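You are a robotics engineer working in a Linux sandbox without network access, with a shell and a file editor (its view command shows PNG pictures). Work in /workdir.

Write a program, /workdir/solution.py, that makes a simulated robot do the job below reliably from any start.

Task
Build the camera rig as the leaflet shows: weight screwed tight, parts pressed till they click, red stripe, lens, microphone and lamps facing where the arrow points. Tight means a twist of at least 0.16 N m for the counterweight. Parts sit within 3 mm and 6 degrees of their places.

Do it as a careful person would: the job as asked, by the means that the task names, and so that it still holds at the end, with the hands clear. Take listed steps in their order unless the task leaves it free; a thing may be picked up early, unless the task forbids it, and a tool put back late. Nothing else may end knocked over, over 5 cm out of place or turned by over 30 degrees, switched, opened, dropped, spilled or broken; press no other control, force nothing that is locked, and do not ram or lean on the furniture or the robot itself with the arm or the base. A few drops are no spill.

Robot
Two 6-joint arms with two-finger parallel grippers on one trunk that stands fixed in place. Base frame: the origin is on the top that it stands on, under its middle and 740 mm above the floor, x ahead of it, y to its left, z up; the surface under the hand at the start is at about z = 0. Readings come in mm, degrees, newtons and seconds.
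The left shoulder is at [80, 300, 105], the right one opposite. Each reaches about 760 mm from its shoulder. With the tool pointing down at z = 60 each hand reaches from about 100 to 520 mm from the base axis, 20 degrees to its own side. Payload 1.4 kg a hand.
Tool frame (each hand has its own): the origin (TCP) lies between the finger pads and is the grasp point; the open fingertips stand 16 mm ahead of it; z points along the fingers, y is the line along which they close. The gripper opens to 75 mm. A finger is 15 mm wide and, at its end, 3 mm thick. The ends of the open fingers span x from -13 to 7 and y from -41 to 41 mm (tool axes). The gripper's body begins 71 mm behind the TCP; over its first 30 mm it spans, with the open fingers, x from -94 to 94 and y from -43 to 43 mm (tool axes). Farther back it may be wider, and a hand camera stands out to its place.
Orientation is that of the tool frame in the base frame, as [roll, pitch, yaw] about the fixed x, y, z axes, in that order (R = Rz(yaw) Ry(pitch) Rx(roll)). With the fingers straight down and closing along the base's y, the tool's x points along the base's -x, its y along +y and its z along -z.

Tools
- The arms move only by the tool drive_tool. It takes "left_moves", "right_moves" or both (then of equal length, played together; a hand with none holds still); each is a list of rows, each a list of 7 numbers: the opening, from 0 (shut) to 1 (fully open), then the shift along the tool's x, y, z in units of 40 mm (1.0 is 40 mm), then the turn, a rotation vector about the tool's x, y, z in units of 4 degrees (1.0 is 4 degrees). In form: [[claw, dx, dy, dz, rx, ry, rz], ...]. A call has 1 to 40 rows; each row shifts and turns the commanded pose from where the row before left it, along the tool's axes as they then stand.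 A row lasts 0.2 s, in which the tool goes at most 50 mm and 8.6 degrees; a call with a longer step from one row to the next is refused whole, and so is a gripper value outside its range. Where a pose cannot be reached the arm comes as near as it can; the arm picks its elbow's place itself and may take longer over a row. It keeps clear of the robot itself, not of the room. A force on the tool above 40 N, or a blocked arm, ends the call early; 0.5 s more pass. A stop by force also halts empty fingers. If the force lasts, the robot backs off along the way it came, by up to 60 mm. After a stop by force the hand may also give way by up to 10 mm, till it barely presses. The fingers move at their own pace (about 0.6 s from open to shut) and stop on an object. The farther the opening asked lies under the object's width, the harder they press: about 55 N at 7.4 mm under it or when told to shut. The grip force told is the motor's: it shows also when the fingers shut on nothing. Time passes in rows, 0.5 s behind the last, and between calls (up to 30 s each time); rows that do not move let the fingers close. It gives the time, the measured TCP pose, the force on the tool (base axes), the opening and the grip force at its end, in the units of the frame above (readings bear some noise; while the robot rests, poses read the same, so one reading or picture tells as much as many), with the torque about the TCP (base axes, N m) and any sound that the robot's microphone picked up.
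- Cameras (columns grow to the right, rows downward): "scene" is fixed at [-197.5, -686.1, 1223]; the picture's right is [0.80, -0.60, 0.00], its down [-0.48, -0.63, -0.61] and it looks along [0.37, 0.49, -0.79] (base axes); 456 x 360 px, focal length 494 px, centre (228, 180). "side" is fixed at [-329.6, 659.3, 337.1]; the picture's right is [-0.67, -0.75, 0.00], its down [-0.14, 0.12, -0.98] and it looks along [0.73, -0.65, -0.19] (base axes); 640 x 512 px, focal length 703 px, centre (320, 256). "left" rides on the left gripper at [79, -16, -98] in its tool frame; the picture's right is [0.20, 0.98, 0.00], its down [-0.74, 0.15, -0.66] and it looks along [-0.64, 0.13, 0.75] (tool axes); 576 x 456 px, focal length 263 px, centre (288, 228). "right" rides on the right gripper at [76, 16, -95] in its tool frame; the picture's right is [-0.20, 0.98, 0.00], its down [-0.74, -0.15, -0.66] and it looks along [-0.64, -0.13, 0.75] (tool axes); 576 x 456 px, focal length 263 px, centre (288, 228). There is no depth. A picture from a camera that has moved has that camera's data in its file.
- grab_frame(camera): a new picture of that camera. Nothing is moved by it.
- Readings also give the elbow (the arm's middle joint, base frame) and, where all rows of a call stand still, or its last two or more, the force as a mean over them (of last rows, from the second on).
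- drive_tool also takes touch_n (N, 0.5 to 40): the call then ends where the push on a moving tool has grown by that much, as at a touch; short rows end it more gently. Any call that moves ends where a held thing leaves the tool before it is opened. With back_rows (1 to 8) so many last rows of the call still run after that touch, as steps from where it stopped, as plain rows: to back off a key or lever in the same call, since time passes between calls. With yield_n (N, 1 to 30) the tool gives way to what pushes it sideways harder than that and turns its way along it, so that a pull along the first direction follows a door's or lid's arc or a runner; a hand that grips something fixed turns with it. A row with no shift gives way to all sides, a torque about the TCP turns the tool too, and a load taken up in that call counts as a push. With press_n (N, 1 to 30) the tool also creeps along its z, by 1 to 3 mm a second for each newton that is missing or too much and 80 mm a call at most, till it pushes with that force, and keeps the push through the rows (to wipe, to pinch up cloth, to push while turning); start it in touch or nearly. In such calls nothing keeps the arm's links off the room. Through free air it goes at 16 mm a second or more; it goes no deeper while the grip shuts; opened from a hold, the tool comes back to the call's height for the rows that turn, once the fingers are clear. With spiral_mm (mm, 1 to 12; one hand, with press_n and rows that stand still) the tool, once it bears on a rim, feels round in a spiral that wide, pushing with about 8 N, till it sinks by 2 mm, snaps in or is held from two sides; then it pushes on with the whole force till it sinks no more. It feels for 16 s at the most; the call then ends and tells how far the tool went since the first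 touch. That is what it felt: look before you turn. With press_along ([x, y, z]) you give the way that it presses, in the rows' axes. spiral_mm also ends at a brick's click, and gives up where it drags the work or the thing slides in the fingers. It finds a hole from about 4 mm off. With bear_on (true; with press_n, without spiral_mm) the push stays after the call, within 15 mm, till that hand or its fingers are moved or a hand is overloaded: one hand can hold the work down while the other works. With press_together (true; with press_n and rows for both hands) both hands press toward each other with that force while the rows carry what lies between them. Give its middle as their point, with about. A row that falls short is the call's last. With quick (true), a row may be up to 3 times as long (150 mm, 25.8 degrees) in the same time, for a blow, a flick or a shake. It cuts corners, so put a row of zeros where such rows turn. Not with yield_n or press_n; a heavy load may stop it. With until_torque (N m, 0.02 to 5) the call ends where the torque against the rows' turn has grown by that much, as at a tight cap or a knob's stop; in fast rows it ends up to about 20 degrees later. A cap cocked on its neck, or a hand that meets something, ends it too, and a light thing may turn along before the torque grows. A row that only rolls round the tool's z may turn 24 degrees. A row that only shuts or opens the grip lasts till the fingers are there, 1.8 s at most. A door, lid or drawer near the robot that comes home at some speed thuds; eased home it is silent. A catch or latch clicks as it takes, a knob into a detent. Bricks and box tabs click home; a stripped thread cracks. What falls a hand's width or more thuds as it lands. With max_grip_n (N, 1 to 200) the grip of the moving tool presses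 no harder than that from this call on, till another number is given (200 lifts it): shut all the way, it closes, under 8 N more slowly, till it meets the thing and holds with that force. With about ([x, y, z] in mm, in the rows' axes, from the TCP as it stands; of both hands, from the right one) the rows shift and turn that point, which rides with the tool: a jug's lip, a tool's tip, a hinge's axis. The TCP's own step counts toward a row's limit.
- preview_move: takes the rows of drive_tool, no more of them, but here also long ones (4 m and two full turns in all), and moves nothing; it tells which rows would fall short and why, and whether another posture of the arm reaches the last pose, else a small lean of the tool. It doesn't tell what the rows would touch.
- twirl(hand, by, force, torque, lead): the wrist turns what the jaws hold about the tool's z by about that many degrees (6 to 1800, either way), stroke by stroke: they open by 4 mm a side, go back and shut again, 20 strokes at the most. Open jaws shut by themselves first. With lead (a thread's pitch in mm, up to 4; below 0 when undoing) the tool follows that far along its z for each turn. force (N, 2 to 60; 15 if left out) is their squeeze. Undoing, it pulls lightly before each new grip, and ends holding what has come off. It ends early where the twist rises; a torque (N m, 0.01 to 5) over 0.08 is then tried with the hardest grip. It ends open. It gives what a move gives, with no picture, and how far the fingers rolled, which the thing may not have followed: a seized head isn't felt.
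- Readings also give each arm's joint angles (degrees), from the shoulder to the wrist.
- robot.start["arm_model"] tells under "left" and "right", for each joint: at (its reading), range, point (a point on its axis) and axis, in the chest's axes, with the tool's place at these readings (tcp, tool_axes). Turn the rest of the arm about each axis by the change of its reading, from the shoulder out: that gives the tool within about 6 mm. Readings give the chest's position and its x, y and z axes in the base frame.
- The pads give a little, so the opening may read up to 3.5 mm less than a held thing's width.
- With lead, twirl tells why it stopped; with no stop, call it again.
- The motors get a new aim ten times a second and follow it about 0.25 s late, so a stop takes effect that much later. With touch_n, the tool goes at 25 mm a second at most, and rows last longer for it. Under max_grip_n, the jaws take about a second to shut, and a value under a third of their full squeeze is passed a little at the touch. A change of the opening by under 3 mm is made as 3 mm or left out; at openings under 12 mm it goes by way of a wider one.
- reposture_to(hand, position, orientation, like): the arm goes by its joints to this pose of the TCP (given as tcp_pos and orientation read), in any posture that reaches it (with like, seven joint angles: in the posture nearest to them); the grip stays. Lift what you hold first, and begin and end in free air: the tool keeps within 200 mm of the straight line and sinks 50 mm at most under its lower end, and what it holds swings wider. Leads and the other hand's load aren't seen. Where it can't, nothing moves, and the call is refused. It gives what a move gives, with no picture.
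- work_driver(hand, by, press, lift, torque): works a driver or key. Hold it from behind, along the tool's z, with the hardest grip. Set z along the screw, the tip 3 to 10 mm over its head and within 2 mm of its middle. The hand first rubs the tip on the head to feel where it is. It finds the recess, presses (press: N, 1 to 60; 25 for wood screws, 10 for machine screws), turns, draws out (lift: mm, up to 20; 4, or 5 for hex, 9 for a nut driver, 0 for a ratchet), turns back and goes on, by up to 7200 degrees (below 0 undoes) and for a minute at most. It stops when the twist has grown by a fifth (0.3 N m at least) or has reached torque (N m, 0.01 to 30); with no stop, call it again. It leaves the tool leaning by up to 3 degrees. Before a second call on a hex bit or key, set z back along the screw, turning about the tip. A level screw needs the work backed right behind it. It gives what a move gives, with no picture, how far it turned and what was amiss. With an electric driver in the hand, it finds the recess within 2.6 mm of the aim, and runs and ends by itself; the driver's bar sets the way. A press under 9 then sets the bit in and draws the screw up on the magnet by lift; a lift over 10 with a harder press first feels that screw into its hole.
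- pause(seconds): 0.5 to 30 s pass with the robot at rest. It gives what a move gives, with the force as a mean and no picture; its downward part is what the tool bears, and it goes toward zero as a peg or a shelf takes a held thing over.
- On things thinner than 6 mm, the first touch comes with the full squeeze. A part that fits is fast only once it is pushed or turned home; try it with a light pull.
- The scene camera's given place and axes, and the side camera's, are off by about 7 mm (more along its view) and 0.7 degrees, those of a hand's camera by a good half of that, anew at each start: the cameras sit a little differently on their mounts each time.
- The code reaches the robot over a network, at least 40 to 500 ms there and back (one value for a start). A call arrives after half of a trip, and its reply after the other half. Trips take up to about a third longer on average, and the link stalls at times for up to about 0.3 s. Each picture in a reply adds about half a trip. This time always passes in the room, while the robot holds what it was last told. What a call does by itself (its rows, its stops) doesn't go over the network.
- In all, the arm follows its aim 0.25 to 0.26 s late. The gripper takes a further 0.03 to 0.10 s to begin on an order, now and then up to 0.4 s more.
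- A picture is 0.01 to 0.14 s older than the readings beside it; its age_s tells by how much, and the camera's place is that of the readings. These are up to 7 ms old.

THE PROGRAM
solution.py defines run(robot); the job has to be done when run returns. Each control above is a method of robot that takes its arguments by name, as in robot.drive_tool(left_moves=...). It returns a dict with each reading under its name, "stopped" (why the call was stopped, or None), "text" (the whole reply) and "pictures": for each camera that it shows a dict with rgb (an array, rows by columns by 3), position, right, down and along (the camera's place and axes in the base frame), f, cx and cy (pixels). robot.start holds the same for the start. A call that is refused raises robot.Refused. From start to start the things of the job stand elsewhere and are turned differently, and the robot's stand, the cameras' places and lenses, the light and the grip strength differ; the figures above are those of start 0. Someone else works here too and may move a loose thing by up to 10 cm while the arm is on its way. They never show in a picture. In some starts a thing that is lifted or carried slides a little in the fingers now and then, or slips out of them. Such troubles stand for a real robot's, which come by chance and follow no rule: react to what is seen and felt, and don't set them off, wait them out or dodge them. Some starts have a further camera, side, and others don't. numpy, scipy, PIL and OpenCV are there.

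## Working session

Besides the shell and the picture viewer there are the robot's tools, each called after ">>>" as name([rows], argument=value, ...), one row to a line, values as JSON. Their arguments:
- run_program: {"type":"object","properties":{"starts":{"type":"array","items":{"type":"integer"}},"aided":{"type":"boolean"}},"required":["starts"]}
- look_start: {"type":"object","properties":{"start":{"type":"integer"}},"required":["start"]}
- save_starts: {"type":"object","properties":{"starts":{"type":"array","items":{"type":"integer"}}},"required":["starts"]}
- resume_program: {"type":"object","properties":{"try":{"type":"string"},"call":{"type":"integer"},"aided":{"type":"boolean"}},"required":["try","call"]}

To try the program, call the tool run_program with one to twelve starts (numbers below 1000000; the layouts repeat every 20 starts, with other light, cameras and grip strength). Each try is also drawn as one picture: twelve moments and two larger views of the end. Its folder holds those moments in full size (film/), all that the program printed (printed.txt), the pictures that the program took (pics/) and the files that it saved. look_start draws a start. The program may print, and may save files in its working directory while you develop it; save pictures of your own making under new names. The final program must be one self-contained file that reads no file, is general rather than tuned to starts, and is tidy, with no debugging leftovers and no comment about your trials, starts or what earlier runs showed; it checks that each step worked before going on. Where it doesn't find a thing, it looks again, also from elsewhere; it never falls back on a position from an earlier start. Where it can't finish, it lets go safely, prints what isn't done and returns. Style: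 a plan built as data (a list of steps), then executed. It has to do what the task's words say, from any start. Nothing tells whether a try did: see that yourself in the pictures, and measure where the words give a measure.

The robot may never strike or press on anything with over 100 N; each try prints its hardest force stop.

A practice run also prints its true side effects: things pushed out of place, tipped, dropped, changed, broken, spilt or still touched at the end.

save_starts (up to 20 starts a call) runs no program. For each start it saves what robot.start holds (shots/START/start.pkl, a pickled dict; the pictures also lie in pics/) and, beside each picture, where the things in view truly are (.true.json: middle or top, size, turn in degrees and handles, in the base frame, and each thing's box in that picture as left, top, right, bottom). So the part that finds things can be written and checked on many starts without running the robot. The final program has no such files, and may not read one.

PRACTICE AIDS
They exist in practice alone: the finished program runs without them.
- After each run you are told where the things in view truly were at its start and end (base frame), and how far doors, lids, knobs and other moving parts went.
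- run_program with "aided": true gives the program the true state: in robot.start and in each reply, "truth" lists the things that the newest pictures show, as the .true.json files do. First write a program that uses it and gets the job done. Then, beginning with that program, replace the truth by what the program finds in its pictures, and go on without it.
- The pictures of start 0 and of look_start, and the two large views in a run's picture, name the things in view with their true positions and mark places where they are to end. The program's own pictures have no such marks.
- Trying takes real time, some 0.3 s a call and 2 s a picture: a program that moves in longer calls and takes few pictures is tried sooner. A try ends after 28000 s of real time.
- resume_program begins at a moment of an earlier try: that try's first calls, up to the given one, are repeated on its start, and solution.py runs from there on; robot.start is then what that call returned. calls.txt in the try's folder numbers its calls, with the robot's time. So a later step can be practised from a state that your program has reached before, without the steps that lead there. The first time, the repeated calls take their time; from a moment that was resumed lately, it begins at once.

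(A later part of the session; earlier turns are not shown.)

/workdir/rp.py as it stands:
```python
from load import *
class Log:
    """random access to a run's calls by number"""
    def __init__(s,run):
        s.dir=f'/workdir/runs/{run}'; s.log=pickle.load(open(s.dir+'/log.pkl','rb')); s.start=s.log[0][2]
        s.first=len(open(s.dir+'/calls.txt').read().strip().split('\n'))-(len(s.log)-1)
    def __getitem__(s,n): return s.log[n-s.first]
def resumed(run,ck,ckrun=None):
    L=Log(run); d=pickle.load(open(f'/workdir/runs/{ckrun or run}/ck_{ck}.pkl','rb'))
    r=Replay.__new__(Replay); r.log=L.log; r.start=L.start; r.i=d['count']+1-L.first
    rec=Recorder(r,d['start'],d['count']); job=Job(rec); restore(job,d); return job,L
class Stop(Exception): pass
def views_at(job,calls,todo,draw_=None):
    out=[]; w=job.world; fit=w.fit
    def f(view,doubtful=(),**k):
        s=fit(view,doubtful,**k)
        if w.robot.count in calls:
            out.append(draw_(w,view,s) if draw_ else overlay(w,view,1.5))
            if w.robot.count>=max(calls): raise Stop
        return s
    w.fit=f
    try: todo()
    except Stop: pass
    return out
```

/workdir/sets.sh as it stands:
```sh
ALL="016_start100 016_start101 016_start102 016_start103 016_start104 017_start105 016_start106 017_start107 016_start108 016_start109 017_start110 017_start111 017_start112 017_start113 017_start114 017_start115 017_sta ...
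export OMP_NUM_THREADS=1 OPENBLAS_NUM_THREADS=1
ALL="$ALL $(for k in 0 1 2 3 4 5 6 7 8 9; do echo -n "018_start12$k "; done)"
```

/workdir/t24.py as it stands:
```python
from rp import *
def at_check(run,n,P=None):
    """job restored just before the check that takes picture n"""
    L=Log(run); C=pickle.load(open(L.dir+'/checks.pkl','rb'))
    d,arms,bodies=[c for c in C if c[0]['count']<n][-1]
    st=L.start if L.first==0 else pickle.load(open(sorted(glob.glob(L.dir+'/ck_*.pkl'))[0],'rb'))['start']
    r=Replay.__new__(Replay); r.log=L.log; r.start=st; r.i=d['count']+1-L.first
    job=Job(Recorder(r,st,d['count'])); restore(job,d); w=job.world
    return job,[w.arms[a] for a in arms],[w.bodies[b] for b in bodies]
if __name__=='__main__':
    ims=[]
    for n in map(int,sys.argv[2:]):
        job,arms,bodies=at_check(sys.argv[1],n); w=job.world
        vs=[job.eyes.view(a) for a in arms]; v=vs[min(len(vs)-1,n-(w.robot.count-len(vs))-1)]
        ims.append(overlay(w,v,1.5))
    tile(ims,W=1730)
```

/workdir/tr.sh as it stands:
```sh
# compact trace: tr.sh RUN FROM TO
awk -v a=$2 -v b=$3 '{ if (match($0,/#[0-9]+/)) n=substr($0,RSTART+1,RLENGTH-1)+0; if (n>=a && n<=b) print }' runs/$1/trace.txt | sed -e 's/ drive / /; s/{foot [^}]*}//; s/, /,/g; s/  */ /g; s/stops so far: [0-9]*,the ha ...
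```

>>> run_program(starts=[180,181,182,184,187,190,193,194,195,199], aided=true)

```text
start 180: the program ran to its end; ended at 1098 s after 537 calls; force stops 0; side effects: none; picture: runs/023_start180/film.png
truly, at the start (base frame, mm): rig foot middle [318.0, -70.0, 28.0], turned -90.0 degrees; lamp filter middle [273.0, -360.0, 49.0], turned -90.0 degrees; lamp filter middle [323.0, -360.0, 49.0], turned -90.0 degrees; counterweight middle [245.0, -230.0, 26.0], turned -112.0 degrees; column middle [268.0, 70.0, 65.0], turned -90.0 degrees; cross rail middle [527.0, -204.0, 14.0], turned -87.0 degrees; camera middle [192.0, 154.0, 46.0], turned 20.0 degrees; microphone middle [473.0, 224.0, 33.0], turned -87.0 degrees; video lamp middle [438.0, -295.0, 58.0], turned -94.0 degrees; video lamp middle [470.0, -402.0, 58.0], turned 50.0 degrees; filter stand middle [298.0, -360.0, 18.0], turned -90.0 degrees; towel tub middle [433.0, 475.0, 30.0], turned -90.0 degrees; blue tea towel middle [437.0, 477.0, 20.0], its own corners [[512.0, 385.0, 12.0], [474.0, 581.0, 5.0], [358.0, 575.0, 22.0], [354.0, 384.0, 44.0]], 25% lying open; camera rig leaflet middle [629.0, 169.0, 133.0], turned -90.0 degrees; prep board middle [353.0, -70.0, 5.0], turned -90.0 degrees; orange t-shirt middle [641.0, -225.0, 40.0], its own corners (two of the hem, then the upper outer ends) [[661.0, -175.0, 5.0], [657.0, -240.0, 6.0], [662.0, -310.0, 5.0], [600.0, -159.0, 5.0]], the middle of its top edge [649.0, -277.0, 52.0], 17% lying open
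truly, at the end (base frame, mm): rig foot middle [318.0, -70.0, 28.0], turned -90.0 degrees; lamp filter middle [298.0, 44.0, 222.0], turned 90.0 degrees; lamp filter middle [297.0, -184.0, 222.0], turned -89.0 degrees; counterweight middle [380.0, -70.0, 43.0], turned -150.0 degrees; column middle [303.0, -70.0, 82.0], turned 179.0 degrees; cross rail middle [303.0, -70.0, 141.0], turned -90.0 degrees; camera middle [284.0, -70.0, 180.0], turned -90.0 degrees; microphone middle [296.0, -70.0, 232.0], turned -89.0 degrees; video lamp middle [303.0, -185.0, 191.0], turned -89.0 degrees; video lamp middle [304.0, 45.0, 191.0], turned -90.0 degrees; filter stand middle [298.0, -360.0, 18.0], turned -90.0 degrees; blue tea towel middle [437.0, 477.0, 20.0], its own corners [[512.0, 385.0, 12.0], [474.0, 581.0, 5.0], [358.0, 575.0, 22.0], [354.0, 384.0, 44.0]], 25% lying open; towel tub middle [433.0, 475.0, 30.0], turned -90.0 degrees; green napkin middle [434.0, -578.0, 20.0], its own corners [[363.0, -666.0, 6.0], [509.0, -658.0, 6.0], [512.0, -522.0, 7.0], [354.0, -528.0, 5.0]], 27% lying open; napkin tub middle [433.0, -645.0, 30.0], turned -90.0 degrees; red napkin middle [433.0, -711.0, 20.0], its own corners [[355.0, -764.0, 23.0], [513.0, -770.0, 7.0], [512.0, -647.0, 5.0], [358.0, -648.0, 10.0]], 24% lying open
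calls 537 cpu 152 wall 1187

start 181: the program ran to its end; ended at 1298 s after 587 calls; force stops 0; side effects: none; picture: runs/023_start181/film.png
truly, at the start (base frame, mm): rig foot middle [318.0, 30.0, 28.0], turned -90.0 degrees; lamp filter middle [273.0, -260.0, 49.0], turned -90.0 degrees; lamp filter middle [323.0, -260.0, 49.0], turned -90.0 degrees; counterweight middle [297.0, -137.0, 26.0], turned -16.0 degrees; column middle [268.0, 170.0, 65.0], turned -90.0 degrees; cross rail middle [465.0, 30.0, 24.0], turned -90.0 degrees; camera middle [270.0, 262.0, 47.0], turned 16.0 degrees; microphone middle [455.0, 319.0, 33.0], turned 24.0 degrees; video lamp middle [391.0, -220.0, 58.0], turned 176.0 degrees; video lamp middle [438.0, -300.0, 58.0], turned -86.0 degrees; filter stand middle [298.0, -260.0, 18.0], turned -90.0 degrees; green napkin middle [434.0, -478.0, 20.0], its own corners [[363.0, -566.0, 6.0], [509.0, -558.0, 6.0], [512.0, -422.0, 7.0], [354.0, -428.0, 5.0]], 27% lying open; camera rig leaflet middle [627.0, 259.0, 133.0], turned -90.0 degrees; napkin tub middle [433.0, -545.0, 30.0], turned -90.0 degrees; prep board middle [353.0, 30.0, 5.0], turned -90.0 degrees; towel tub middle [433.0, 575.0, 30.0], turned -90.0 degrees
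truly, at the end (base frame, mm): rig foot middle [319.0, 30.0, 28.0], turned -90.0 degrees; lamp filter middle [296.0, 146.0, 222.0], turned -92.0 degrees; lamp filter middle [298.0, -85.0, 223.0], turned -90.0 degrees; counterweight middle [381.0, 30.0, 43.0], turned 48.0 degrees; column middle [304.0, 30.0, 82.0], turned -179.0 degrees; cross rail middle [304.0, 30.0, 141.0], turned -91.0 degrees; camera middle [285.0, 30.0, 180.0], turned -91.0 degrees; microphone middle [297.0, 30.0, 232.0], turned -91.0 degrees; video lamp middle [304.0, -85.0, 192.0], turned -90.0 degrees; video lamp middle [304.0, 145.0, 191.0], turned -92.0 degrees; green napkin middle [434.0, -478.0, 20.0], its own corners [[363.0, -566.0, 6.0], [509.0, -558.0, 6.0], [512.0, -422.0, 7.0], [354.0, -428.0, 5.0]], 27% lying open; napkin tub middle [433.0, -545.0, 30.0], turned -90.0 degrees; red napkin middle [433.0, -611.0, 20.0], its own corners [[355.0, -664.0, 23.0], [513.0, -670.0, 7.0], [512.0, -547.0, 5.0], [358.0, -548.0, 10.0]], 24% lying open; towel tub middle [433.0, 575.0, 30.0], turned -90.0 degrees; blue tea towel middle [437.0, 577.0, 20.0], its own corners [[512.0, 485.0, 12.0], [474.0, 681.0, 5.0], [358.0, 675.0, 22.0], [354.0, 484.0, 44.0]], 25% lying open; filter stand middle [298.0, -260.0, 18.0], turned -90.0 degrees
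Setback: the filter did not go into its slot.
Setback: the second filter was not seen at its seat.
calls 587 cpu 158 wall 1317

start 182: the program ran to its end; ended at 1302 s after 568 calls; force stops 0; side effects: none; picture: runs/023_start182/film.png
truly, at the start (base frame, mm): rig foot middle [322.0, -54.0, 28.0], turned -89.0 degrees; lamp filter middle [280.0, -345.0, 49.0], turned -89.0 degrees; lamp filter middle [330.0, -344.0, 49.0], turned -89.0 degrees; counterweight middle [248.0, -234.0, 26.0], turned -117.0 degrees; column middle [270.0, 85.0, 65.0], turned -89.0 degrees; cross rail middle [469.0, -53.0, 24.0], turned -89.0 degrees; camera middle [223.0, 190.0, 47.0], turned 145.0 degrees; microphone middle [467.0, 249.0, 33.0], turned 26.0 degrees; video lamp middle [387.0, -346.0, 58.0], turned -71.0 degrees; video lamp middle [506.0, -303.0, 58.0], turned -74.0 degrees; filter stand middle [305.0, -344.0, 18.0], turned -89.0 degrees; towel tub middle [433.0, 475.0, 30.0], turned -90.0 degrees; blue tea towel middle [437.0, 477.0, 20.0], its own corners [[512.0, 385.0, 12.0], [474.0, 581.0, 5.0], [358.0, 575.0, 22.0], [354.0, 384.0, 44.0]], 25% lying open; camera rig leaflet middle [623.0, 160.0, 133.0], turned -90.0 degrees; orange t-shirt middle [641.0, -225.0, 40.0], its own corners (two of the hem, then the upper outer ends) [[661.0, -175.0, 5.0], [657.0, -240.0, 6.0], [662.0, -310.0, 5.0], [600.0, -159.0, 5.0]], the middle of its top edge [649.0, -277.0, 52.0], 17% lying open; prep board middle [357.0, -54.0, 5.0], turned -89.0 degrees
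truly, at the end (base frame, mm): rig foot middle [322.0, -54.0, 28.0], turned -89.0 degrees; lamp filter middle [300.0, 62.0, 222.0], turned 91.0 degrees; lamp filter middle [301.0, -171.0, 222.0], turned -89.0 degrees; counterweight middle [384.0, -53.0, 43.0], turned -171.0 degrees; column middle [307.0, -54.0, 82.0], turned -89.0 degrees; cross rail middle [307.0, -54.0, 141.0], turned -90.0 degrees; camera middle [288.0, -54.0, 180.0], turned -90.0 degrees; microphone middle [300.0, -54.0, 232.0], turned -89.0 degrees; video lamp middle [307.0, -169.0, 191.0], turned -89.0 degrees; video lamp middle [307.0, 61.0, 191.0], turned -89.0 degrees; filter stand middle [306.0, -345.0, 18.0], turned -89.0 degrees; blue tea towel middle [437.0, 477.0, 20.0], its own corners [[512.0, 385.0, 12.0], [474.0, 581.0, 5.0], [358.0, 575.0, 22.0], [354.0, 384.0, 44.0]], 25% lying open; towel tub middle [433.0, 475.0, 30.0], turned -90.0 degrees; green napkin middle [434.0, -578.0, 20.0], its own corners [[363.0, -666.0, 6.0], [509.0, -658.0, 6.0], [512.0, -522.0, 7.0], [354.0, -528.0, 5.0]], 27% lying open; napkin tub middle [433.0, -645.0, 30.0], turned -90.0 degrees; red napkin middle [433.0, -711.0, 20.0], its own corners [[355.0, -764.0, 23.0], [513.0, -770.0, 7.0], [512.0, -647.0, 5.0], [358.0, -648.0, 10.0]], 24% lying open
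calls 568 cpu 136 wall 1270

start 184: the program ran to its end; ended at 1320 s after 600 calls; force stops 0; side effects: none; picture: runs/023_start184/film.png
truly, at the start (base frame, mm): rig foot middle [268.0, -20.0, 28.0], turned -90.0 degrees; lamp filter middle [223.0, -310.0, 49.0], turned -90.0 degrees; lamp filter middle [273.0, -310.0, 49.0], turned -90.0 degrees; counterweight middle [176.0, -142.0, 26.0], turned -109.0 degrees; column middle [218.0, 120.0, 65.0], turned -90.0 degrees; cross rail middle [408.0, -14.0, 24.0], turned 89.0 degrees; camera middle [161.0, 204.0, 47.0], turned -94.0 degrees; microphone middle [282.0, 152.0, 33.0], turned -20.0 degrees; video lamp middle [281.0, -187.0, 58.0], turned -104.0 degrees; video lamp middle [343.0, -332.0, 58.0], turned 14.0 degrees; filter stand middle [248.0, -310.0, 18.0], turned -90.0 degrees; camera rig leaflet middle [580.0, 211.0, 133.0], turned -88.0 degrees; orange t-shirt middle [591.0, -175.0, 40.0], its own corners (two of the hem, then the upper outer ends) [[611.0, -125.0, 5.0], [607.0, -190.0, 6.0], [612.0, -260.0, 5.0], [550.0, -109.0, 5.0]], the middle of its top edge [599.0, -227.0, 52.0], 17% lying open; blue tea towel middle [387.0, 527.0, 20.0], its own corners [[462.0, 435.0, 12.0], [424.0, 631.0, 5.0], [308.0, 625.0, 22.0], [304.0, 434.0, 44.0]], 25% lying open; towel tub middle [383.0, 525.0, 30.0], turned -90.0 degrees; laundry tub middle [596.0, -175.0, 35.0], turned -90.0 degrees
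truly, at the end (base frame, mm): rig foot middle [268.0, -20.0, 28.0], turned -90.0 degrees; lamp filter middle [246.0, 94.0, 223.0], turned -90.0 degrees; lamp filter middle [248.0, -135.0, 222.0], turned 90.0 degrees; counterweight middle [330.0, -20.0, 43.0], turned -178.0 degrees; column middle [253.0, -20.0, 82.0], turned -90.0 degrees; cross rail middle [253.0, -20.0, 141.0], turned -90.0 degrees; camera middle [234.0, -20.0, 180.0], turned -90.0 degrees; microphone middle [246.0, -20.0, 232.0], turned -88.0 degrees; video lamp middle [254.0, -135.0, 191.0], turned -90.0 degrees; video lamp middle [253.0, 94.0, 192.0], turned -90.0 degrees; blue tea towel middle [387.0, 527.0, 20.0], its own corners [[462.0, 435.0, 12.0], [424.0, 631.0, 5.0], [308.0, 625.0, 22.0], [304.0, 434.0, 44.0]], 25% lying open; towel tub middle [383.0, 525.0, 30.0], turned -90.0 degrees; green napkin middle [384.0, -528.0, 20.0], its own corners [[313.0, -616.0, 6.0], [459.0, -608.0, 6.0], [462.0, -472.0, 7.0], [304.0, -478.0, 5.0]], 27% lying open; napkin tub middle [383.0, -595.0, 30.0], turned -90.0 degrees; filter stand middle [249.0, -310.0, 18.0], turned -90.0 degrees; red napkin middle [383.0, -661.0, 20.0], its own corners [[305.0, -714.0, 23.0], [463.0, -720.0, 7.0], [462.0, -597.0, 5.0], [308.0, -598.0, 10.0]], 24% lying open
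Setback: there is no clear way for the left arm.
calls 600 cpu 166 wall 1314

start 187: the program ran to its end; ended at 1135 s after 510 calls; force stops 0; side effects: none; picture: runs/023_start187/film.png
truly, at the start (base frame, mm): rig foot middle [318.0, 30.0, 28.0], turned -90.0 degrees; lamp filter middle [273.0, -260.0, 49.0], turned -90.0 degrees; lamp filter middle [323.0, -260.0, 49.0], turned -90.0 degrees; counterweight middle [256.0, -98.0, 26.0], turned -168.0 degrees; column middle [268.0, 170.0, 65.0], turned -90.0 degrees; cross rail middle [476.0, 116.0, 24.0], turned -95.0 degrees; camera middle [246.0, 258.0, 47.0], turned -98.0 degrees; microphone middle [403.0, 316.0, 33.0], turned -44.0 degrees; video lamp middle [454.0, -201.0, 58.0], turned -58.0 degrees; video lamp middle [403.0, -288.0, 58.0], turned 51.0 degrees; filter stand middle [298.0, -260.0, 18.0], turned -90.0 degrees; green napkin middle [434.0, -478.0, 20.0], its own corners [[363.0, -566.0, 6.0], [509.0, -558.0, 6.0], [512.0, -422.0, 7.0], [354.0, -428.0, 5.0]], 27% lying open; camera rig leaflet middle [623.0, 260.0, 133.0], turned -90.0 degrees; napkin tub middle [433.0, -545.0, 30.0], turned -90.0 degrees; prep board middle [353.0, 30.0, 5.0], turned -90.0 degrees; towel tub middle [433.0, 575.0, 30.0], turned -90.0 degrees
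truly, at the end (base frame, mm): rig foot middle [319.0, 30.0, 28.0], turned -90.0 degrees; lamp filter middle [299.0, 145.0, 222.0], turned -90.0 degrees; lamp filter middle [299.0, -85.0, 223.0], turned -90.0 degrees; counterweight middle [381.0, 30.0, 43.0], turned -166.0 degrees; column middle [304.0, 30.0, 82.0], turned -91.0 degrees; cross rail middle [304.0, 30.0, 141.0], turned -90.0 degrees; camera middle [285.0, 30.0, 180.0], turned -90.0 degrees; microphone middle [297.0, 30.0, 232.0], turned -91.0 degrees; video lamp middle [304.0, 145.0, 191.0], turned -90.0 degrees; video lamp middle [305.0, -85.0, 192.0], turned -90.0 degrees; green napkin middle [434.0, -478.0, 20.0], its own corners [[363.0, -566.0, 6.0], [509.0, -558.0, 6.0], [512.0, -422.0, 7.0], [354.0, -428.0, 5.0]], 27% lying open; napkin tub middle [433.0, -545.0, 30.0], turned -90.0 degrees; red napkin middle [433.0, -611.0, 20.0], its own corners [[355.0, -664.0, 23.0], [513.0, -670.0, 7.0], [512.0, -547.0, 5.0], [358.0, -548.0, 10.0]], 24% lying open; towel tub middle [433.0, 575.0, 30.0], turned -90.0 degrees; blue tea towel middle [437.0, 577.0, 20.0], its own corners [[512.0, 485.0, 12.0], [474.0, 681.0, 5.0], [358.0, 675.0, 22.0], [354.0, 484.0, 44.0]], 25% lying open; filter stand middle [298.0, -260.0, 18.0], turned -90.0 degrees
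calls 510 cpu 131 wall 1132

start 190: the program ran to its end; ended at 1210 s after 516 calls; force stops 0; side effects: none; picture: runs/023_start190/film.png
truly, at the start (base frame, mm): rig foot middle [317.0, 16.0, 28.0], turned -90.0 degrees; lamp filter middle [273.0, -274.0, 49.0], turned -90.0 degrees; lamp filter middle [323.0, -274.0, 49.0], turned -90.0 degrees; counterweight middle [195.0, -123.0, 24.0], turned 21.0 degrees; column middle [267.0, 156.0, 65.0], turned -90.0 degrees; cross rail middle [464.0, 17.0, 24.0], turned -90.0 degrees; camera middle [279.0, 253.0, 47.0], turned 109.0 degrees; microphone middle [444.0, 304.0, 33.0], turned 127.0 degrees; video lamp middle [402.0, -291.0, 58.0], turned -58.0 degrees; video lamp middle [523.0, -266.0, 54.0], turned 48.0 degrees; filter stand middle [298.0, -274.0, 18.0], turned -90.0 degrees; green napkin middle [434.0, -478.0, 20.0], its own corners [[363.0, -566.0, 6.0], [509.0, -558.0, 6.0], [512.0, -422.0, 7.0], [354.0, -428.0, 5.0]], 27% lying open; camera rig leaflet middle [623.0, 260.0, 133.0], turned -90.0 degrees; napkin tub middle [433.0, -545.0, 30.0], turned -90.0 degrees; towel tub middle [433.0, 575.0, 30.0], turned -90.0 degrees; blue tea towel middle [437.0, 577.0, 20.0], its own corners [[512.0, 485.0, 12.0], [474.0, 681.0, 5.0], [358.0, 675.0, 22.0], [354.0, 484.0, 44.0]], 25% lying open
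truly, at the end (base frame, mm): rig foot middle [318.0, 16.0, 28.0], turned -90.0 degrees; lamp filter middle [294.0, 130.0, 222.0], turned -90.0 degrees; lamp filter middle [299.0, -99.0, 222.0], turned -89.0 degrees; counterweight middle [380.0, 16.0, 43.0], turned 129.0 degrees; column middle [303.0, 16.0, 82.0], turned -179.0 degrees; cross rail middle [303.0, 16.0, 141.0], turned -89.0 degrees; camera middle [284.0, 16.0, 180.0], turned -90.0 degrees; microphone middle [296.0, 16.0, 232.0], turned -91.0 degrees; video lamp middle [304.0, -99.0, 191.0], turned -89.0 degrees; video lamp middle [302.0, 131.0, 191.0], turned -90.0 degrees; green napkin middle [434.0, -478.0, 20.0], its own corners [[363.0, -566.0, 6.0], [509.0, -558.0, 6.0], [512.0, -422.0, 7.0], [354.0, -428.0, 5.0]], 27% lying open; napkin tub middle [433.0, -545.0, 30.0], turned -90.0 degrees; towel tub middle [433.0, 575.0, 30.0], turned -90.0 degrees; blue tea towel middle [437.0, 577.0, 20.0], its own corners [[512.0, 485.0, 12.0], [474.0, 681.0, 5.0], [358.0, 675.0, 22.0], [354.0, 484.0, 44.0]], 25% lying open; red napkin middle [433.0, -611.0, 20.0], its own corners [[355.0, -664.0, 23.0], [513.0, -670.0, 7.0], [512.0, -547.0, 5.0], [358.0, -548.0, 10.0]], 24% lying open; filter stand middle [298.0, -274.0, 18.0], turned -90.0 degrees
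calls 516 cpu 159 wall 1262

start 193: the program ran to its end; ended at 1197 s after 511 calls; force stops 0; side effects: none; picture: runs/023_start193/film.png
truly, at the start (base frame, mm): rig foot middle [318.0, 30.0, 28.0], turned -90.0 degrees; lamp filter middle [273.0, -260.0, 49.0], turned -90.0 degrees; lamp filter middle [323.0, -260.0, 49.0], turned -90.0 degrees; counterweight middle [299.0, -90.0, 26.0], turned 150.0 degrees; column middle [268.0, 170.0, 65.0], turned -90.0 degrees; cross rail middle [465.0, 30.0, 24.0], turned -90.0 degrees; camera middle [268.0, 298.0, 47.0], turned 122.0 degrees; microphone middle [450.0, 329.0, 33.0], turned 130.0 degrees; video lamp middle [528.0, -262.0, 48.0], turned -75.0 degrees; video lamp middle [444.0, -338.0, 58.0], turned 25.0 degrees; filter stand middle [298.0, -260.0, 18.0], turned -90.0 degrees; green napkin middle [434.0, -478.0, 20.0], its own corners [[363.0, -566.0, 6.0], [509.0, -558.0, 6.0], [512.0, -422.0, 7.0], [354.0, -428.0, 5.0]], 27% lying open; camera rig leaflet middle [623.0, 260.0, 133.0], turned -90.0 degrees; napkin tub middle [433.0, -545.0, 30.0], turned -90.0 degrees; prep board middle [353.0, 30.0, 5.0], turned -90.0 degrees; towel tub middle [433.0, 575.0, 30.0], turned -90.0 degrees
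truly, at the end (base frame, mm): rig foot middle [318.0, 30.0, 28.0], turned -90.0 degrees; lamp filter middle [296.0, 144.0, 222.0], turned -89.0 degrees; lamp filter middle [300.0, -84.0, 223.0], turned -90.0 degrees; counterweight middle [380.0, 30.0, 43.0], turned 179.0 degrees; column middle [303.0, 30.0, 82.0], turned -179.0 degrees; cross rail middle [303.0, 30.0, 141.0], turned -89.0 degrees; camera middle [284.0, 30.0, 180.0], turned -89.0 degrees; microphone middle [296.0, 30.0, 232.0], turned -90.0 degrees; video lamp middle [302.0, 145.0, 191.0], turned -89.0 degrees; video lamp middle [306.0, -85.0, 192.0], turned -90.0 degrees; green napkin middle [434.0, -478.0, 20.0], its own corners [[363.0, -566.0, 6.0], [509.0, -558.0, 6.0], [512.0, -422.0, 7.0], [354.0, -428.0, 5.0]], 27% lying open; napkin tub middle [433.0, -545.0, 30.0], turned -90.0 degrees; blue tea towel middle [437.0, 577.0, 20.0], its own corners [[512.0, 485.0, 12.0], [474.0, 681.0, 5.0], [358.0, 675.0, 22.0], [354.0, 484.0, 44.0]], 25% lying open; towel tub middle [433.0, 575.0, 30.0], turned -90.0 degrees; red napkin middle [433.0, -611.0, 20.0], its own corners [[355.0, -664.0, 23.0], [513.0, -670.0, 7.0], [512.0, -547.0, 5.0], [358.0, -548.0, 10.0]], 24% lying open; filter stand middle [298.0, -260.0, 18.0], turned -90.0 degrees
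calls 511 cpu 131 wall 1172

start 194: the program ran to its end; ended at 1077 s after 528 calls; force stops 0; side effects: none; picture: runs/023_start194/film.png
truly, at the start (base frame, mm): rig foot middle [268.0, -20.0, 28.0], turned -90.0 degrees; lamp filter middle [223.0, -310.0, 49.0], turned -90.0 degrees; lamp filter middle [273.0, -310.0, 49.0], turned -90.0 degrees; counterweight middle [188.0, -165.0, 26.0], turned 149.0 degrees; column middle [218.0, 120.0, 65.0], turned -90.0 degrees; cross rail middle [415.0, -20.0, 24.0], turned -90.0 degrees; camera middle [188.0, 236.0, 47.0], turned 171.0 degrees; microphone middle [313.0, 283.0, 33.0], turned -25.0 degrees; video lamp middle [257.0, -152.0, 58.0], turned -80.0 degrees; video lamp middle [439.0, -352.0, 58.0], turned -15.0 degrees; filter stand middle [248.0, -310.0, 18.0], turned -90.0 degrees; camera rig leaflet middle [573.0, 210.0, 133.0], turned -90.0 degrees; orange t-shirt middle [591.0, -175.0, 40.0], its own corners (two of the hem, then the upper outer ends) [[611.0, -125.0, 5.0], [607.0, -190.0, 6.0], [612.0, -260.0, 5.0], [550.0, -109.0, 5.0]], the middle of its top edge [599.0, -227.0, 52.0], 17% lying open; laundry tub middle [596.0, -175.0, 35.0], turned -90.0 degrees; blue tea towel middle [387.0, 527.0, 20.0], its own corners [[462.0, 435.0, 12.0], [424.0, 631.0, 5.0], [308.0, 625.0, 22.0], [304.0, 434.0, 44.0]], 25% lying open; towel tub middle [383.0, 525.0, 30.0], turned -90.0 degrees
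truly, at the end (base frame, mm): rig foot middle [268.0, -20.0, 28.0], turned -90.0 degrees; lamp filter middle [247.0, 95.0, 222.0], turned -90.0 degrees; lamp filter middle [247.0, -136.0, 222.0], turned 90.0 degrees; counterweight middle [330.0, -20.0, 43.0], turned 173.0 degrees; column middle [253.0, -20.0, 82.0], turned -90.0 degrees; cross rail middle [253.0, -20.0, 141.0], turned -90.0 degrees; camera middle [234.0, -20.0, 180.0], turned -90.0 degrees; microphone middle [246.0, -20.0, 232.0], turned -89.0 degrees; video lamp middle [253.0, -135.0, 191.0], turned -90.0 degrees; video lamp middle [253.0, 95.0, 191.0], turned -90.0 degrees; green napkin middle [384.0, -528.0, 20.0], its own corners [[313.0, -616.0, 6.0], [459.0, -608.0, 6.0], [462.0, -472.0, 7.0], [304.0, -478.0, 5.0]], 27% lying open; blue tea towel middle [387.0, 527.0, 20.0], its own corners [[462.0, 435.0, 12.0], [424.0, 631.0, 5.0], [308.0, 625.0, 22.0], [304.0, 434.0, 44.0]], 25% lying open; towel tub middle [383.0, 525.0, 30.0], turned -90.0 degrees; napkin tub middle [383.0, -595.0, 30.0], turned -90.0 degrees; filter stand middle [249.0, -310.0, 18.0], turned -90.0 degrees; red napkin middle [383.0, -661.0, 20.0], its own corners [[305.0, -714.0, 23.0], [463.0, -720.0, 7.0], [462.0, -597.0, 5.0], [308.0, -598.0, 10.0]], 24% lying open
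Setback: there is no clear way for the left arm.
calls 528 cpu 150 wall 1163

start 195: the program ran to its end; ended at 1714 s after 781 calls; force stops 0; side effects: none; picture: runs/023_start195/film.png
truly, at the start (base frame, mm): rig foot middle [318.0, -70.0, 28.0], turned -90.0 degrees; lamp filter middle [273.0, -360.0, 49.0], turned -90.0 degrees; lamp filter middle [323.0, -360.0, 49.0], turned -90.0 degrees; counterweight middle [246.0, -242.0, 26.0], turned -81.0 degrees; column middle [268.0, 70.0, 65.0], turned -90.0 degrees; cross rail middle [472.0, -101.0, 24.0], turned 101.0 degrees; camera middle [157.0, 116.0, 37.0], turned -75.0 degrees; microphone middle [461.0, 207.0, 33.0], turned 163.0 degrees; video lamp middle [377.0, -304.0, 58.0], turned -73.0 degrees; video lamp middle [445.0, -435.0, 58.0], turned 43.0 degrees; filter stand middle [298.0, -360.0, 18.0], turned -90.0 degrees; towel tub middle [433.0, 475.0, 30.0], turned -90.0 degrees; blue tea towel middle [437.0, 477.0, 20.0], its own corners [[512.0, 385.0, 12.0], [474.0, 581.0, 5.0], [358.0, 575.0, 22.0], [354.0, 384.0, 44.0]], 25% lying open; camera rig leaflet middle [623.0, 160.0, 133.0], turned -90.0 degrees; prep board middle [353.0, -70.0, 5.0], turned -90.0 degrees; orange t-shirt middle [641.0, -225.0, 40.0], its own corners (two of the hem, then the upper outer ends) [[661.0, -175.0, 5.0], [657.0, -240.0, 6.0], [662.0, -310.0, 5.0], [600.0, -159.0, 5.0]], the middle of its top edge [649.0, -277.0, 52.0], 17% lying open
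truly, at the end (base frame, mm): rig foot middle [318.0, -70.0, 28.0], turned -90.0 degrees; lamp filter middle [296.0, 44.0, 222.0], turned 92.0 degrees; lamp filter middle [301.0, -184.0, 222.0], turned -88.0 degrees; counterweight middle [380.0, -70.0, 43.0], turned -127.0 degrees; column middle [303.0, -70.0, 82.0], turned -179.0 degrees; cross rail middle [303.0, -70.0, 141.0], turned -89.0 degrees; camera middle [284.0, -70.0, 180.0], turned -89.0 degrees; microphone middle [296.0, -70.0, 232.0], turned -88.0 degrees; video lamp middle [306.0, -185.0, 191.0], turned -88.0 degrees; video lamp middle [302.0, 45.0, 191.0], turned -88.0 degrees; filter stand middle [299.0, -360.0, 18.0], turned -90.0 degrees; blue tea towel middle [437.0, 477.0, 20.0], its own corners [[512.0, 385.0, 12.0], [474.0, 581.0, 5.0], [358.0, 575.0, 22.0], [354.0, 384.0, 44.0]], 25% lying open; towel tub middle [433.0, 475.0, 30.0], turned -90.0 degrees; green napkin middle [434.0, -578.0, 20.0], its own corners [[363.0, -666.0, 6.0], [509.0, -658.0, 6.0], [512.0, -522.0, 7.0], [354.0, -528.0, 5.0]], 27% lying open; napkin tub middle [433.0, -645.0, 30.0], turned -90.0 degrees; red napkin middle [433.0, -711.0, 20.0], its own corners [[355.0, -764.0, 23.0], [513.0, -770.0, 7.0], [512.0, -647.0, 5.0], [358.0, -648.0, 10.0]], 24% lying open
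Setback: the rail slipped out of the fingers.
Setback: the rail did not go over its peg.
Setback: the rail slipped out of the fingers.
Setback: the lamp slipped out of the fingers.
calls 781 cpu 216 wall 1623

start 199: the program ran to its end; ended at 1005 s after 507 calls; force stops 0; side effects: none; picture: runs/023_start199/film.png
truly, at the start (base frame, mm): rig foot middle [318.0, -20.0, 28.0], turned -90.0 degrees; lamp filter middle [273.0, -310.0, 49.0], turned -90.0 degrees; lamp filter middle [323.0, -310.0, 49.0], turned -90.0 degrees; counterweight middle [291.0, -187.0, 26.0], turned 16.0 degrees; column middle [268.0, 120.0, 65.0], turned -90.0 degrees; cross rail middle [465.0, -20.0, 24.0], turned -90.0 degrees; camera middle [255.0, 259.0, 47.0], turned 173.0 degrees; microphone middle [449.0, 228.0, 33.0], turned -13.0 degrees; video lamp middle [423.0, -262.0, 58.0], turned -48.0 degrees; video lamp middle [526.0, -389.0, 48.0], turned -41.0 degrees; filter stand middle [298.0, -310.0, 18.0], turned -90.0 degrees; camera rig leaflet middle [628.0, 193.0, 133.0], turned -90.0 degrees; towel tub middle [433.0, 525.0, 30.0], turned -90.0 degrees; green napkin middle [434.0, -528.0, 20.0], its own corners [[363.0, -616.0, 6.0], [509.0, -608.0, 6.0], [512.0, -472.0, 7.0], [354.0, -478.0, 5.0]], 27% lying open; blue tea towel middle [437.0, 527.0, 20.0], its own corners [[512.0, 435.0, 12.0], [474.0, 631.0, 5.0], [358.0, 625.0, 22.0], [354.0, 434.0, 44.0]], 25% lying open; orange t-shirt middle [641.0, -175.0, 40.0], its own corners (two of the hem, then the upper outer ends) [[661.0, -125.0, 5.0], [657.0, -190.0, 6.0], [662.0, -260.0, 5.0], [600.0, -109.0, 5.0]], the middle of its top edge [649.0, -227.0, 52.0], 17% lying open
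truly, at the end (base frame, mm): rig foot middle [318.0, -20.0, 28.0], turned -90.0 degrees; lamp filter middle [298.0, 94.0, 222.0], turned -90.0 degrees; lamp filter middle [296.0, -134.0, 223.0], turned -91.0 degrees; counterweight middle [380.0, -20.0, 43.0], turned 60.0 degrees; column middle [303.0, -20.0, 82.0], turned 180.0 degrees; cross rail middle [303.0, -20.0, 141.0], turned -91.0 degrees; camera middle [284.0, -20.0, 180.0], turned -91.0 degrees; microphone middle [296.0, -20.0, 232.0], turned -92.0 degrees; video lamp middle [303.0, -135.0, 191.0], turned -91.0 degrees; video lamp middle [304.0, 95.0, 191.0], turned -90.0 degrees; green napkin middle [434.0, -528.0, 20.0], its own corners [[363.0, -616.0, 6.0], [509.0, -608.0, 6.0], [512.0, -472.0, 7.0], [354.0, -478.0, 5.0]], 27% lying open; filter stand middle [298.0, -310.0, 18.0], turned -90.0 degrees; blue tea towel middle [437.0, 527.0, 20.0], its own corners [[512.0, 435.0, 12.0], [474.0, 631.0, 5.0], [358.0, 625.0, 22.0], [354.0, 434.0, 44.0]], 25% lying open; towel tub middle [433.0, 525.0, 30.0], turned -90.0 degrees; napkin tub middle [433.0, -595.0, 30.0], turned -90.0 degrees; red napkin middle [433.0, -661.0, 20.0], its own corners [[355.0, -714.0, 23.0], [513.0, -720.0, 7.0], [512.0, -597.0, 5.0], [358.0, -598.0, 10.0]], 24% lying open
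calls 507 cpu 143 wall 1089
```

```bash
cd /workdir; for r in 181 184 194 195; do echo == $r; grep -n "SETBACK\|RECOVER" runs/023_start$r/trace.txt | cut -c1-120; done; cat t77.py; python t77.py 023
```

```text
== 181
739:SETBACK #504 Miss('the filter did not go into its slot')
792:SETBACK #540 Setback('the second filter was not seen at its seat')
793:RECOVER #540 ['filter']
== 184
640:SETBACK #446 Miss('there is no clear way for the left arm')
== 194
568:SETBACK #402 Miss('there is no clear way for the left arm')
== 195
217:SETBACK #179 Setback('the rail slipped out of the fingers')
218:RECOVER #179 ['rail']
316:SETBACK #251 Miss('the rail did not go over its peg')
332:RECOVER #260 []
387:SETBACK #308 Setback('the rail slipped out of the fingers')
388:RECOVER #308 ['rail']
779:SETBACK #574 Setback('the lamp slipped out of the fingers')
780:RECOVER #574 ['lamp']
# final tilt of pressed parts, with how they were entered
import re,glob,sys
for f in sorted(sum([glob.glob(f'runs/{p}*/trace.txt') for p in sys.argv[1:]],[])):
    L=open(f).read().split('\n'); out=[]; step=None
    for l in L:
        if l.startswith('STEP'): step=l.split()[1:3]; spiral=False; grip=''; ent=''
        if l.startswith(' LEG line_up'): grip=l.split()[5]; spiral=False
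        if 'spiral_mm' in l: spiral=True
        if 'ENTERED' in l: ent=eval(l[l.index('['):l.index(']')+1])
        if 'heard: snap' in l:
            m=re.search(r'\{(\w+) \S+ \S+ \S+ y(\S+) t(\d+)\}',l)
            if m and (int(m[3])>=2 or spiral): out.append('%s%s g%s t%s %s'%(m[1],'*'*spiral,grip,m[3],ent[:2] if ent else ''))
    print(f[5:17],'; '.join(out))
023_start180 lamp* g2 t1 [0.6, 0.1]; lamp* g0 t1 [-0.4, -0.4]
023_start181 lamp* g2 t2 [-0.5, -0.7]
023_start182 rail* g0 t0 [-0.3, -0.6]; lamp* g2 t0 [0.0, -0.1]; lamp* g0 t0 [-0.6, -0.3]
023_start184 came* g0 t0 [0.3, 0.8]
023_start187 lamp* g2 t2 [-0.2, -1.0]
023_start190 lamp* g2 t2 [-0.4, -0.4]
023_start193 lamp* g0 t2 [0.2, -0.3]
023_start194 
023_start195 lamp* g2 t1 [0.2, -0.3]; lamp* g0 t2 [-1.4, -0.8]
023_start199 rail* g0 t1 
```

```bash
cd /workdir; bash tr.sh 023_start181 488 541 170 | grep -v " look " | cut -c1-170
```

```text
 CHECK filter moved [-0.0,0.2,0.1,-0.0,0.0,0.1] est [303.8,146.5,278.2,-1.2,-0.3,-91.5] true [305.0,149.0,278.0] y -91.0 t 1
 #489 l 1 [318.5,143.9,299.6] F [-0.1,2.7,-2.0] o 22.6 {filt 302 147 278 y-91 t1} 
 CHECK filter moved [0.0,0.2,0.1,-0.1,-0.0,0.1] est [301.8,144.1,278.4,-1.3,-0.2,-91.4] true [302.0,147.0,278.0] y -91.0 t 1
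 #492 l 3 [318.1,143.5,295.8] F [-2.4,1.2,2.9] o 22.6 {filt 302 147 275 y-90 t1} 
 #493 l 2 [317.5,144.0,294.8] F [0.0,-0.9,5.3] o 22.6 {filt 301 147 274 y-91 t1} 
 #494 l 2 [317.3,143.6,293.0] F [-1.8,2.2,5.7] o 22.6 {filt 301 148 274 y-91 t1} 
 #495 l 1 [317.0,143.6,292.8] F [-1.3,1.5,12.3] o 22.6 {filt 300 148 274 y-91 t1} 
 #496 l 5 [317.5,142.5,295.4] F [0.0,-0.3,-1.5] o 22.6 {filt 301 145 274 y-91 t2} 
 #497 l 10 [317.7,143.2,293.2] F [-1.1,0.1,8.9] o 22.6 {filt 301 147 275 y-91 t2} 
 #498 l 1 [317.8,143.1,293.2] F [-0.8,2.1,4.6] o 22.6 {filt 301 147 275 y-91 t2} 
 #499 l 6 {'press_n': 8,'spiral_mm': 7} [321.3,138.7,291.9] F [-0.14,1.21,9.85] o 22.6 M [0.55,-0.04,-0.16] went: [3.6,-3.3,0.3] {filt 305 143 275 y-93 t2} 
 #500 l 1 [321.0,137.9,291.6] F [0.4,3.3,10.4] o 22.6 {filt 305 143 274 y-93 t1} 
 CHECK filter moved [-0.8,-0.7,-0.4,-0.1,0.6,-0.2] est [305.3,138.3,271.6,0.6,-0.4,-93.0] true [305.0,143.0,274.0] y -93.0 t 1
 ENTERED [6.0,4.6,49.0,1.8,-0.2,-1.9] of 44.0
 #503 l 4 [322.9,136.2,295.2] F [-0.8,-1.2,-2.7] o 22.6 {filt 305 138 275 y-93 t4} 
 CHECK filter moved [-0.1,-0.2,-0.1,0.2,0.1,-0.2] est [306.0,137.1,275.0,-3.4,1.4,-92.5] true [305.0,138.0,275.0] y -93.0 t 4
SETBACK #504 Miss('the filter did not go into its slot')
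STEP slide second filter #504
 LEG line_up filter left grip 1 tilt 99 cost 3.5 last #504
 #505 r 26 [236.1,-504.6,234.5] F [0.5,-2.2,1.7] o 0.0 {filt 298 -85 223 y-90 t2} 
 #506 l 3 [316.9,142.7,315.7] F [0.3,2.5,-2.1] o 22.6 {filt 300 146 294 y-91 t2} 
 #507 r 38 [270.0,18.9,298.7] F [0.8,0.0,3.0] o 0.0 {filt 300 146 295 y-91 t2} 
 CHECK foot moved [-0.1,-0.0,0.0,-0.0,0.0,0.0] est [320.2,28.5,26.7,0.1,0.1,-90.2] true [319.0,30.0,28.0] y -90.0 t 0
 CHECK filter moved [-0.0,0.2,0.3,-0.1,0.0,-0.0] est [301.0,143.7,295.9,-2.2,0.2,-91.1] true [300.0,146.0,295.0] y -91.0 t 2
 #510 l 5 [315.6,143.4,300.3] F [0.6,-1.5,1.8] o 22.6 {filt 299 146 279 y-91 t1} 
 CHECK filter moved [-0.0,0.1,0.2,-0.1,-0.0,0.0] est [300.0,145.5,279.8,-1.2,-0.5,-91.2] true [299.0,146.0,279.0] y -91.0 t 1
 #513 l 3 [315.9,141.8,295.3] F [-0.6,-0.4,3.7] o 22.6 {filt 300 144 274 y-92 t1} 
 #514 l 2 [316.2,141.6,294.3] F [0.1,-0.8,7.6] o 22.6 {filt 300 144 274 y-92 t1} 
 #515 l 2 [316.7,140.9,292.9] F [-0.1,-1.7,7.2] o 22.6 {filt 300 144 274 y-92 t1} 
 #516 l 1 [316.5,140.6,292.4] F [-0.5,1.2,6.6] o 22.6 {filt 300 144 274 y-92 t2} 
 #517 l 1 [316.6,140.6,292.2] F [1.6,-0.5,9.9] o 22.6 {filt 300 144 274 y-92 t2} 
 #518 l 1 [315.7,141.7,291.6] F [0.1,0.3,7.7] o 22.6 {filt 299 145 274 y-92 t2} 
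 #519 l 8 [313.8,143.8,267.2] F [2.0,-0.9,6.4] o 22.6 {filt 297 146 246 y-92 t3} 
 #520 l 1 [312.0,144.6,263.8] F [3.0,-1.1,2.5] o 22.6 {filt 296 147 243 y-92 t1} 
 ENTERED [-2.1,-4.8,20.6,-0.7,0.5,-0.0] of 44.0
 #521 l 2 [311.4,144.4,262.5] F [3.5,0.3,3.4] o 22.6 {filt 296 147 241 y-92 t1} 
 #522 l 2 [311.8,144.7,259.2] F [1.4,-0.7,3.1] o 22.6 {filt 296 147 238 y-92 t1} 
 #523 l 2 [311.8,145.4,257.5] F [2.4,-2.1,3.4] o 22.6 {filt 296 147 236 y-92 t1} 
 #524 l 2 [312.7,145.4,254.0] F [0.8,-1.3,0.1] o 22.6 {filt 296 146 233 y-92 t1} 
 #525 l 2 [311.5,145.0,251.3] F [2.6,-1.0,2.7] o 22.6 {filt 296 147 230 y-92 t1} 
 #526 l 2 [311.0,144.5,247.7] F [3.5,-0.7,2.8] o 22.6 {filt 296 146 226 y-92 t0} 
 #527 l 2 [312.1,145.4,244.0] F [1.2,-0.9,3.1] o 22.6 {filt 296 146 223 y-92 t0} 
 #528 l 2 [311.7,145.6,243.7] F [2.1,-1.5,2.4] o 22.6 {filt 296 146 223 y-92 t0} 
 #529 l 2 [311.9,145.5,242.0] F [0.4,-0.4,6.6] o 22.6 {filt 297 147 222 y-91 t1} 
 #530 l 2 [312.2,145.9,241.8] F [1.6,-0.9,8.0] o 22.6 {filt 297 147 222 y-91 t1} 
 #531 l 2 [312.2,144.1,241.1] F [1.5,0.6,4.4] o 22.6 {filt 296 146 222 y-92 t0} 
 #532 l 2 [311.3,144.4,241.0] F [3.7,1.1,6.2] o 22.6 {filt 296 147 222 y-92 t0} 
 #533 l 2 [311.4,144.7,240.7] F [1.9,-0.6,10.6] o 22.6 {filt 296 147 222 y-92 t1} 
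 #534 l 2 [311.7,145.5,240.3] F [3.6,-1.4,8.5] o 22.6 {filt 296 147 222 y-92 t1} 
 #535 l 4 [310.9,146.0,243.4] F [2.1,0.7,0.7] o 22.6 {filt 296 147 222 y-92 t1} 
 #536 l 1 [311.0,149.4,237.4] F [-0.31,-0.38,-1.17] o 38.7 {filt 296 146 222 y-92 t1} 
 #537 l 3 [291.9,148.8,240.0] F [0.8,-0.8,1.9] o 38.7 {filt 296 146 222 y-92 t1} 
 #538 l 3 [255.6,145.8,241.0] F [0.9,-0.5,1.1] o 38.7 {filt 296 146 222 y-92 t1} 
 CHECK foot moved [-0.1,0.4,-0.0,-0.0,-0.0,0.3] est [320.5,28.6,26.7,0.1,0.1,-89.9] true [319.0,30.0,28.0] y -90.0 t 0
SETBACK #540 Setback('the second filter was not seen at its seat')
RECOVER #540 ['filter']
 #541 r 38 [234.6,-504.0,232.0] F [1.2,-1.1,2.0] o 0.0 {filt 298 -85 223 y-90 t1} 
```

```bash
cd /workdir; bash tr.sh 023_start181 484 512 200 | grep " look " | cut -c1-200 | awk 'NR%2==0'; cat t84.py | head -20; grep -n "STEP\|heard: snap" runs/023_start181/trace.txt | tail -8 | cut -c1-170
```

```text
 #484 look l lamp:78/0.78
 #485 look l filt:110/0.93 lamp:80/0.76 | dfilt [0.0,0.0,0.1,-0.1,-0.0,0.1]
 #487 look l lamp:72/0.57
 #488 look r filt:20/0.27 came:39/0.88 lamp:16/1.00 micr:101/0.66
 #488 look l filt:110/0.93 lamp:72/1.00 | dfilt [0.0,0.0,0.1,-0.1,-0.0,0.1]
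 #490 look l lamp:72/0.85
 #491 look r filt:15/0.13 came:46/0.89 lamp:15/1.00 micr:103/0.67
 #491 look r filt:40/0.95 filt:15/0.13 came:48/0.84 lamp:15/1.00 micr:103/0.67 | dfilt [-0.0,0.1,0.0,0.0,0.0,0.0]
 #501 look l lamp:74/0.56
 #502 look l filt:78/0.92 lamp:66/0.50 | dfilt [-0.8,-0.7,-0.4,-0.3,0.6,-0.2]
 #504 look l lamp:79/0.89
 #508 look l 
 #509 look l filt:110/0.86 | dfilt [-0.0,-0.0,0.2,-0.2,0.0,0.0]
 #511 look l lamp:62/0.22
 #512 look r boar:9/1.00 filt:21/0.18 came:109/0.88 lamp:23/0.71 micr:107/0.76
 #512 look r boar:10/1.00 filt:42/1.00 filt:21/0.22 came:109/0.88 lamp:23/0.71 micr:107/0.76 | dfilt [-0.0,0.1,0.1,0.0,0.0,-0.0]
# zoomed overlays of a body after a check: NAME START:CALL ...
import cal,os
from t24 import *
ims=[]
for x in sys.argv[2:]:
    s,n=x.split(':'); run=glob.glob(f'runs/*_start{s}')[-1][5:]; n=int(n)
    job,arms,bodies=at_check(run,n); w=job.world; b=[b for b in bodies if b.name==sys.argv[1]][0]
    try: V=job.eyes.check(arms,bodies)
    except Setback as e: print(e); continue
    for v in V[:int(os.environ.get('NV',1))]:
        v.T=v.arm.place(v.reading)@v.arm.mount
        K=w.known(); sc=[(k.shape,inv(v.T)@k.place()) for k in K]; o=Outline(v,sc,K.index(b)); o.match(v,3); T=inv(v.T)@b.place()
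        bel=o.residuals(v,T,1.6)[1]; c=v.project(apply(T,b.shape.middle)); r=int(b.shape.radius*v.f/T[2,3]*1.1); z=430/(2*r)
        M=np.array([[z,0,215-z*c[0]],[0,z,215-z*c[1]]]); im=cv2.warpAffine(v.rgb,M,(430,430),flags=cv2.INTER_CUBIC)
        for p,q,f in zip(o.pixels,bel,o.faint): cv2.circle(im,tuple((M@np.r_[p,1]).round().astype(int).tolist()),1,(0,255,255) if f else (0,255,0) if q>0.4 else (255,0,0),-1)
        print(x,np.round(o.support(v,T),2) if len(bel) else None); ims.append(im)
tile(ims,W=1730)
477:  #343 drive r 2  [310.5, -87.4, 233.0] F [0.9, -2.2, 12.3] o 15.3 heard: snap  {lamp 304 -85 191 y-91 t1} {foot 319 30 28 y-90 t0}
488:STEP press second lamp #349
576:  #406 drive l 2  [310.0, 149.4, 164.3] F [2.0, 2.8, 11.4] o 27.4 heard: snap  {lamp 306 145 191 y-91 t2} {foot 319 30 28 y-90 t0}
587:STEP slide first filter #412
650:STEP slide second filter #455
740:STEP slide second filter #504
837:STEP slide second filter #581
839:STEP inspect rig #581
```

```bash
cd /workdir; cat t24.py | head -40; . ./sets.sh; python t24.py 023_start181 488 2>&1 | tail -3
```

```text
from rp import *
def at_check(run,n,P=None):
    """job restored just before the check that takes picture n"""
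    L=Log(run); C=pickle.load(open(L.dir+'/checks.pkl','rb'))
    d,arms,bodies=[c for c in C if c[0]['count']<n][-1]
    st=L.start if L.first==0 else pickle.load(open(sorted(glob.glob(L.dir+'/ck_*.pkl'))[0],'rb'))['start']
    r=Replay.__new__(Replay); r.log=L.log; r.start=st; r.i=d['count']+1-L.first
    job=Job(Recorder(r,st,d['count'])); restore(job,d); w=job.world
    return job,[w.arms[a] for a in arms],[w.bodies[b] for b in bodies]
if __name__=='__main__':
    ims=[]
    for n in map(int,sys.argv[2:]):
        job,arms,bodies=at_check(sys.argv[1],n); w=job.world
        vs=[job.eyes.view(a) for a in arms]; v=vs[min(len(vs)-1,n-(w.robot.count-len(vs))-1)]
        ims.append(overlay(w,v,1.5))
    tile(ims,W=1730)
```

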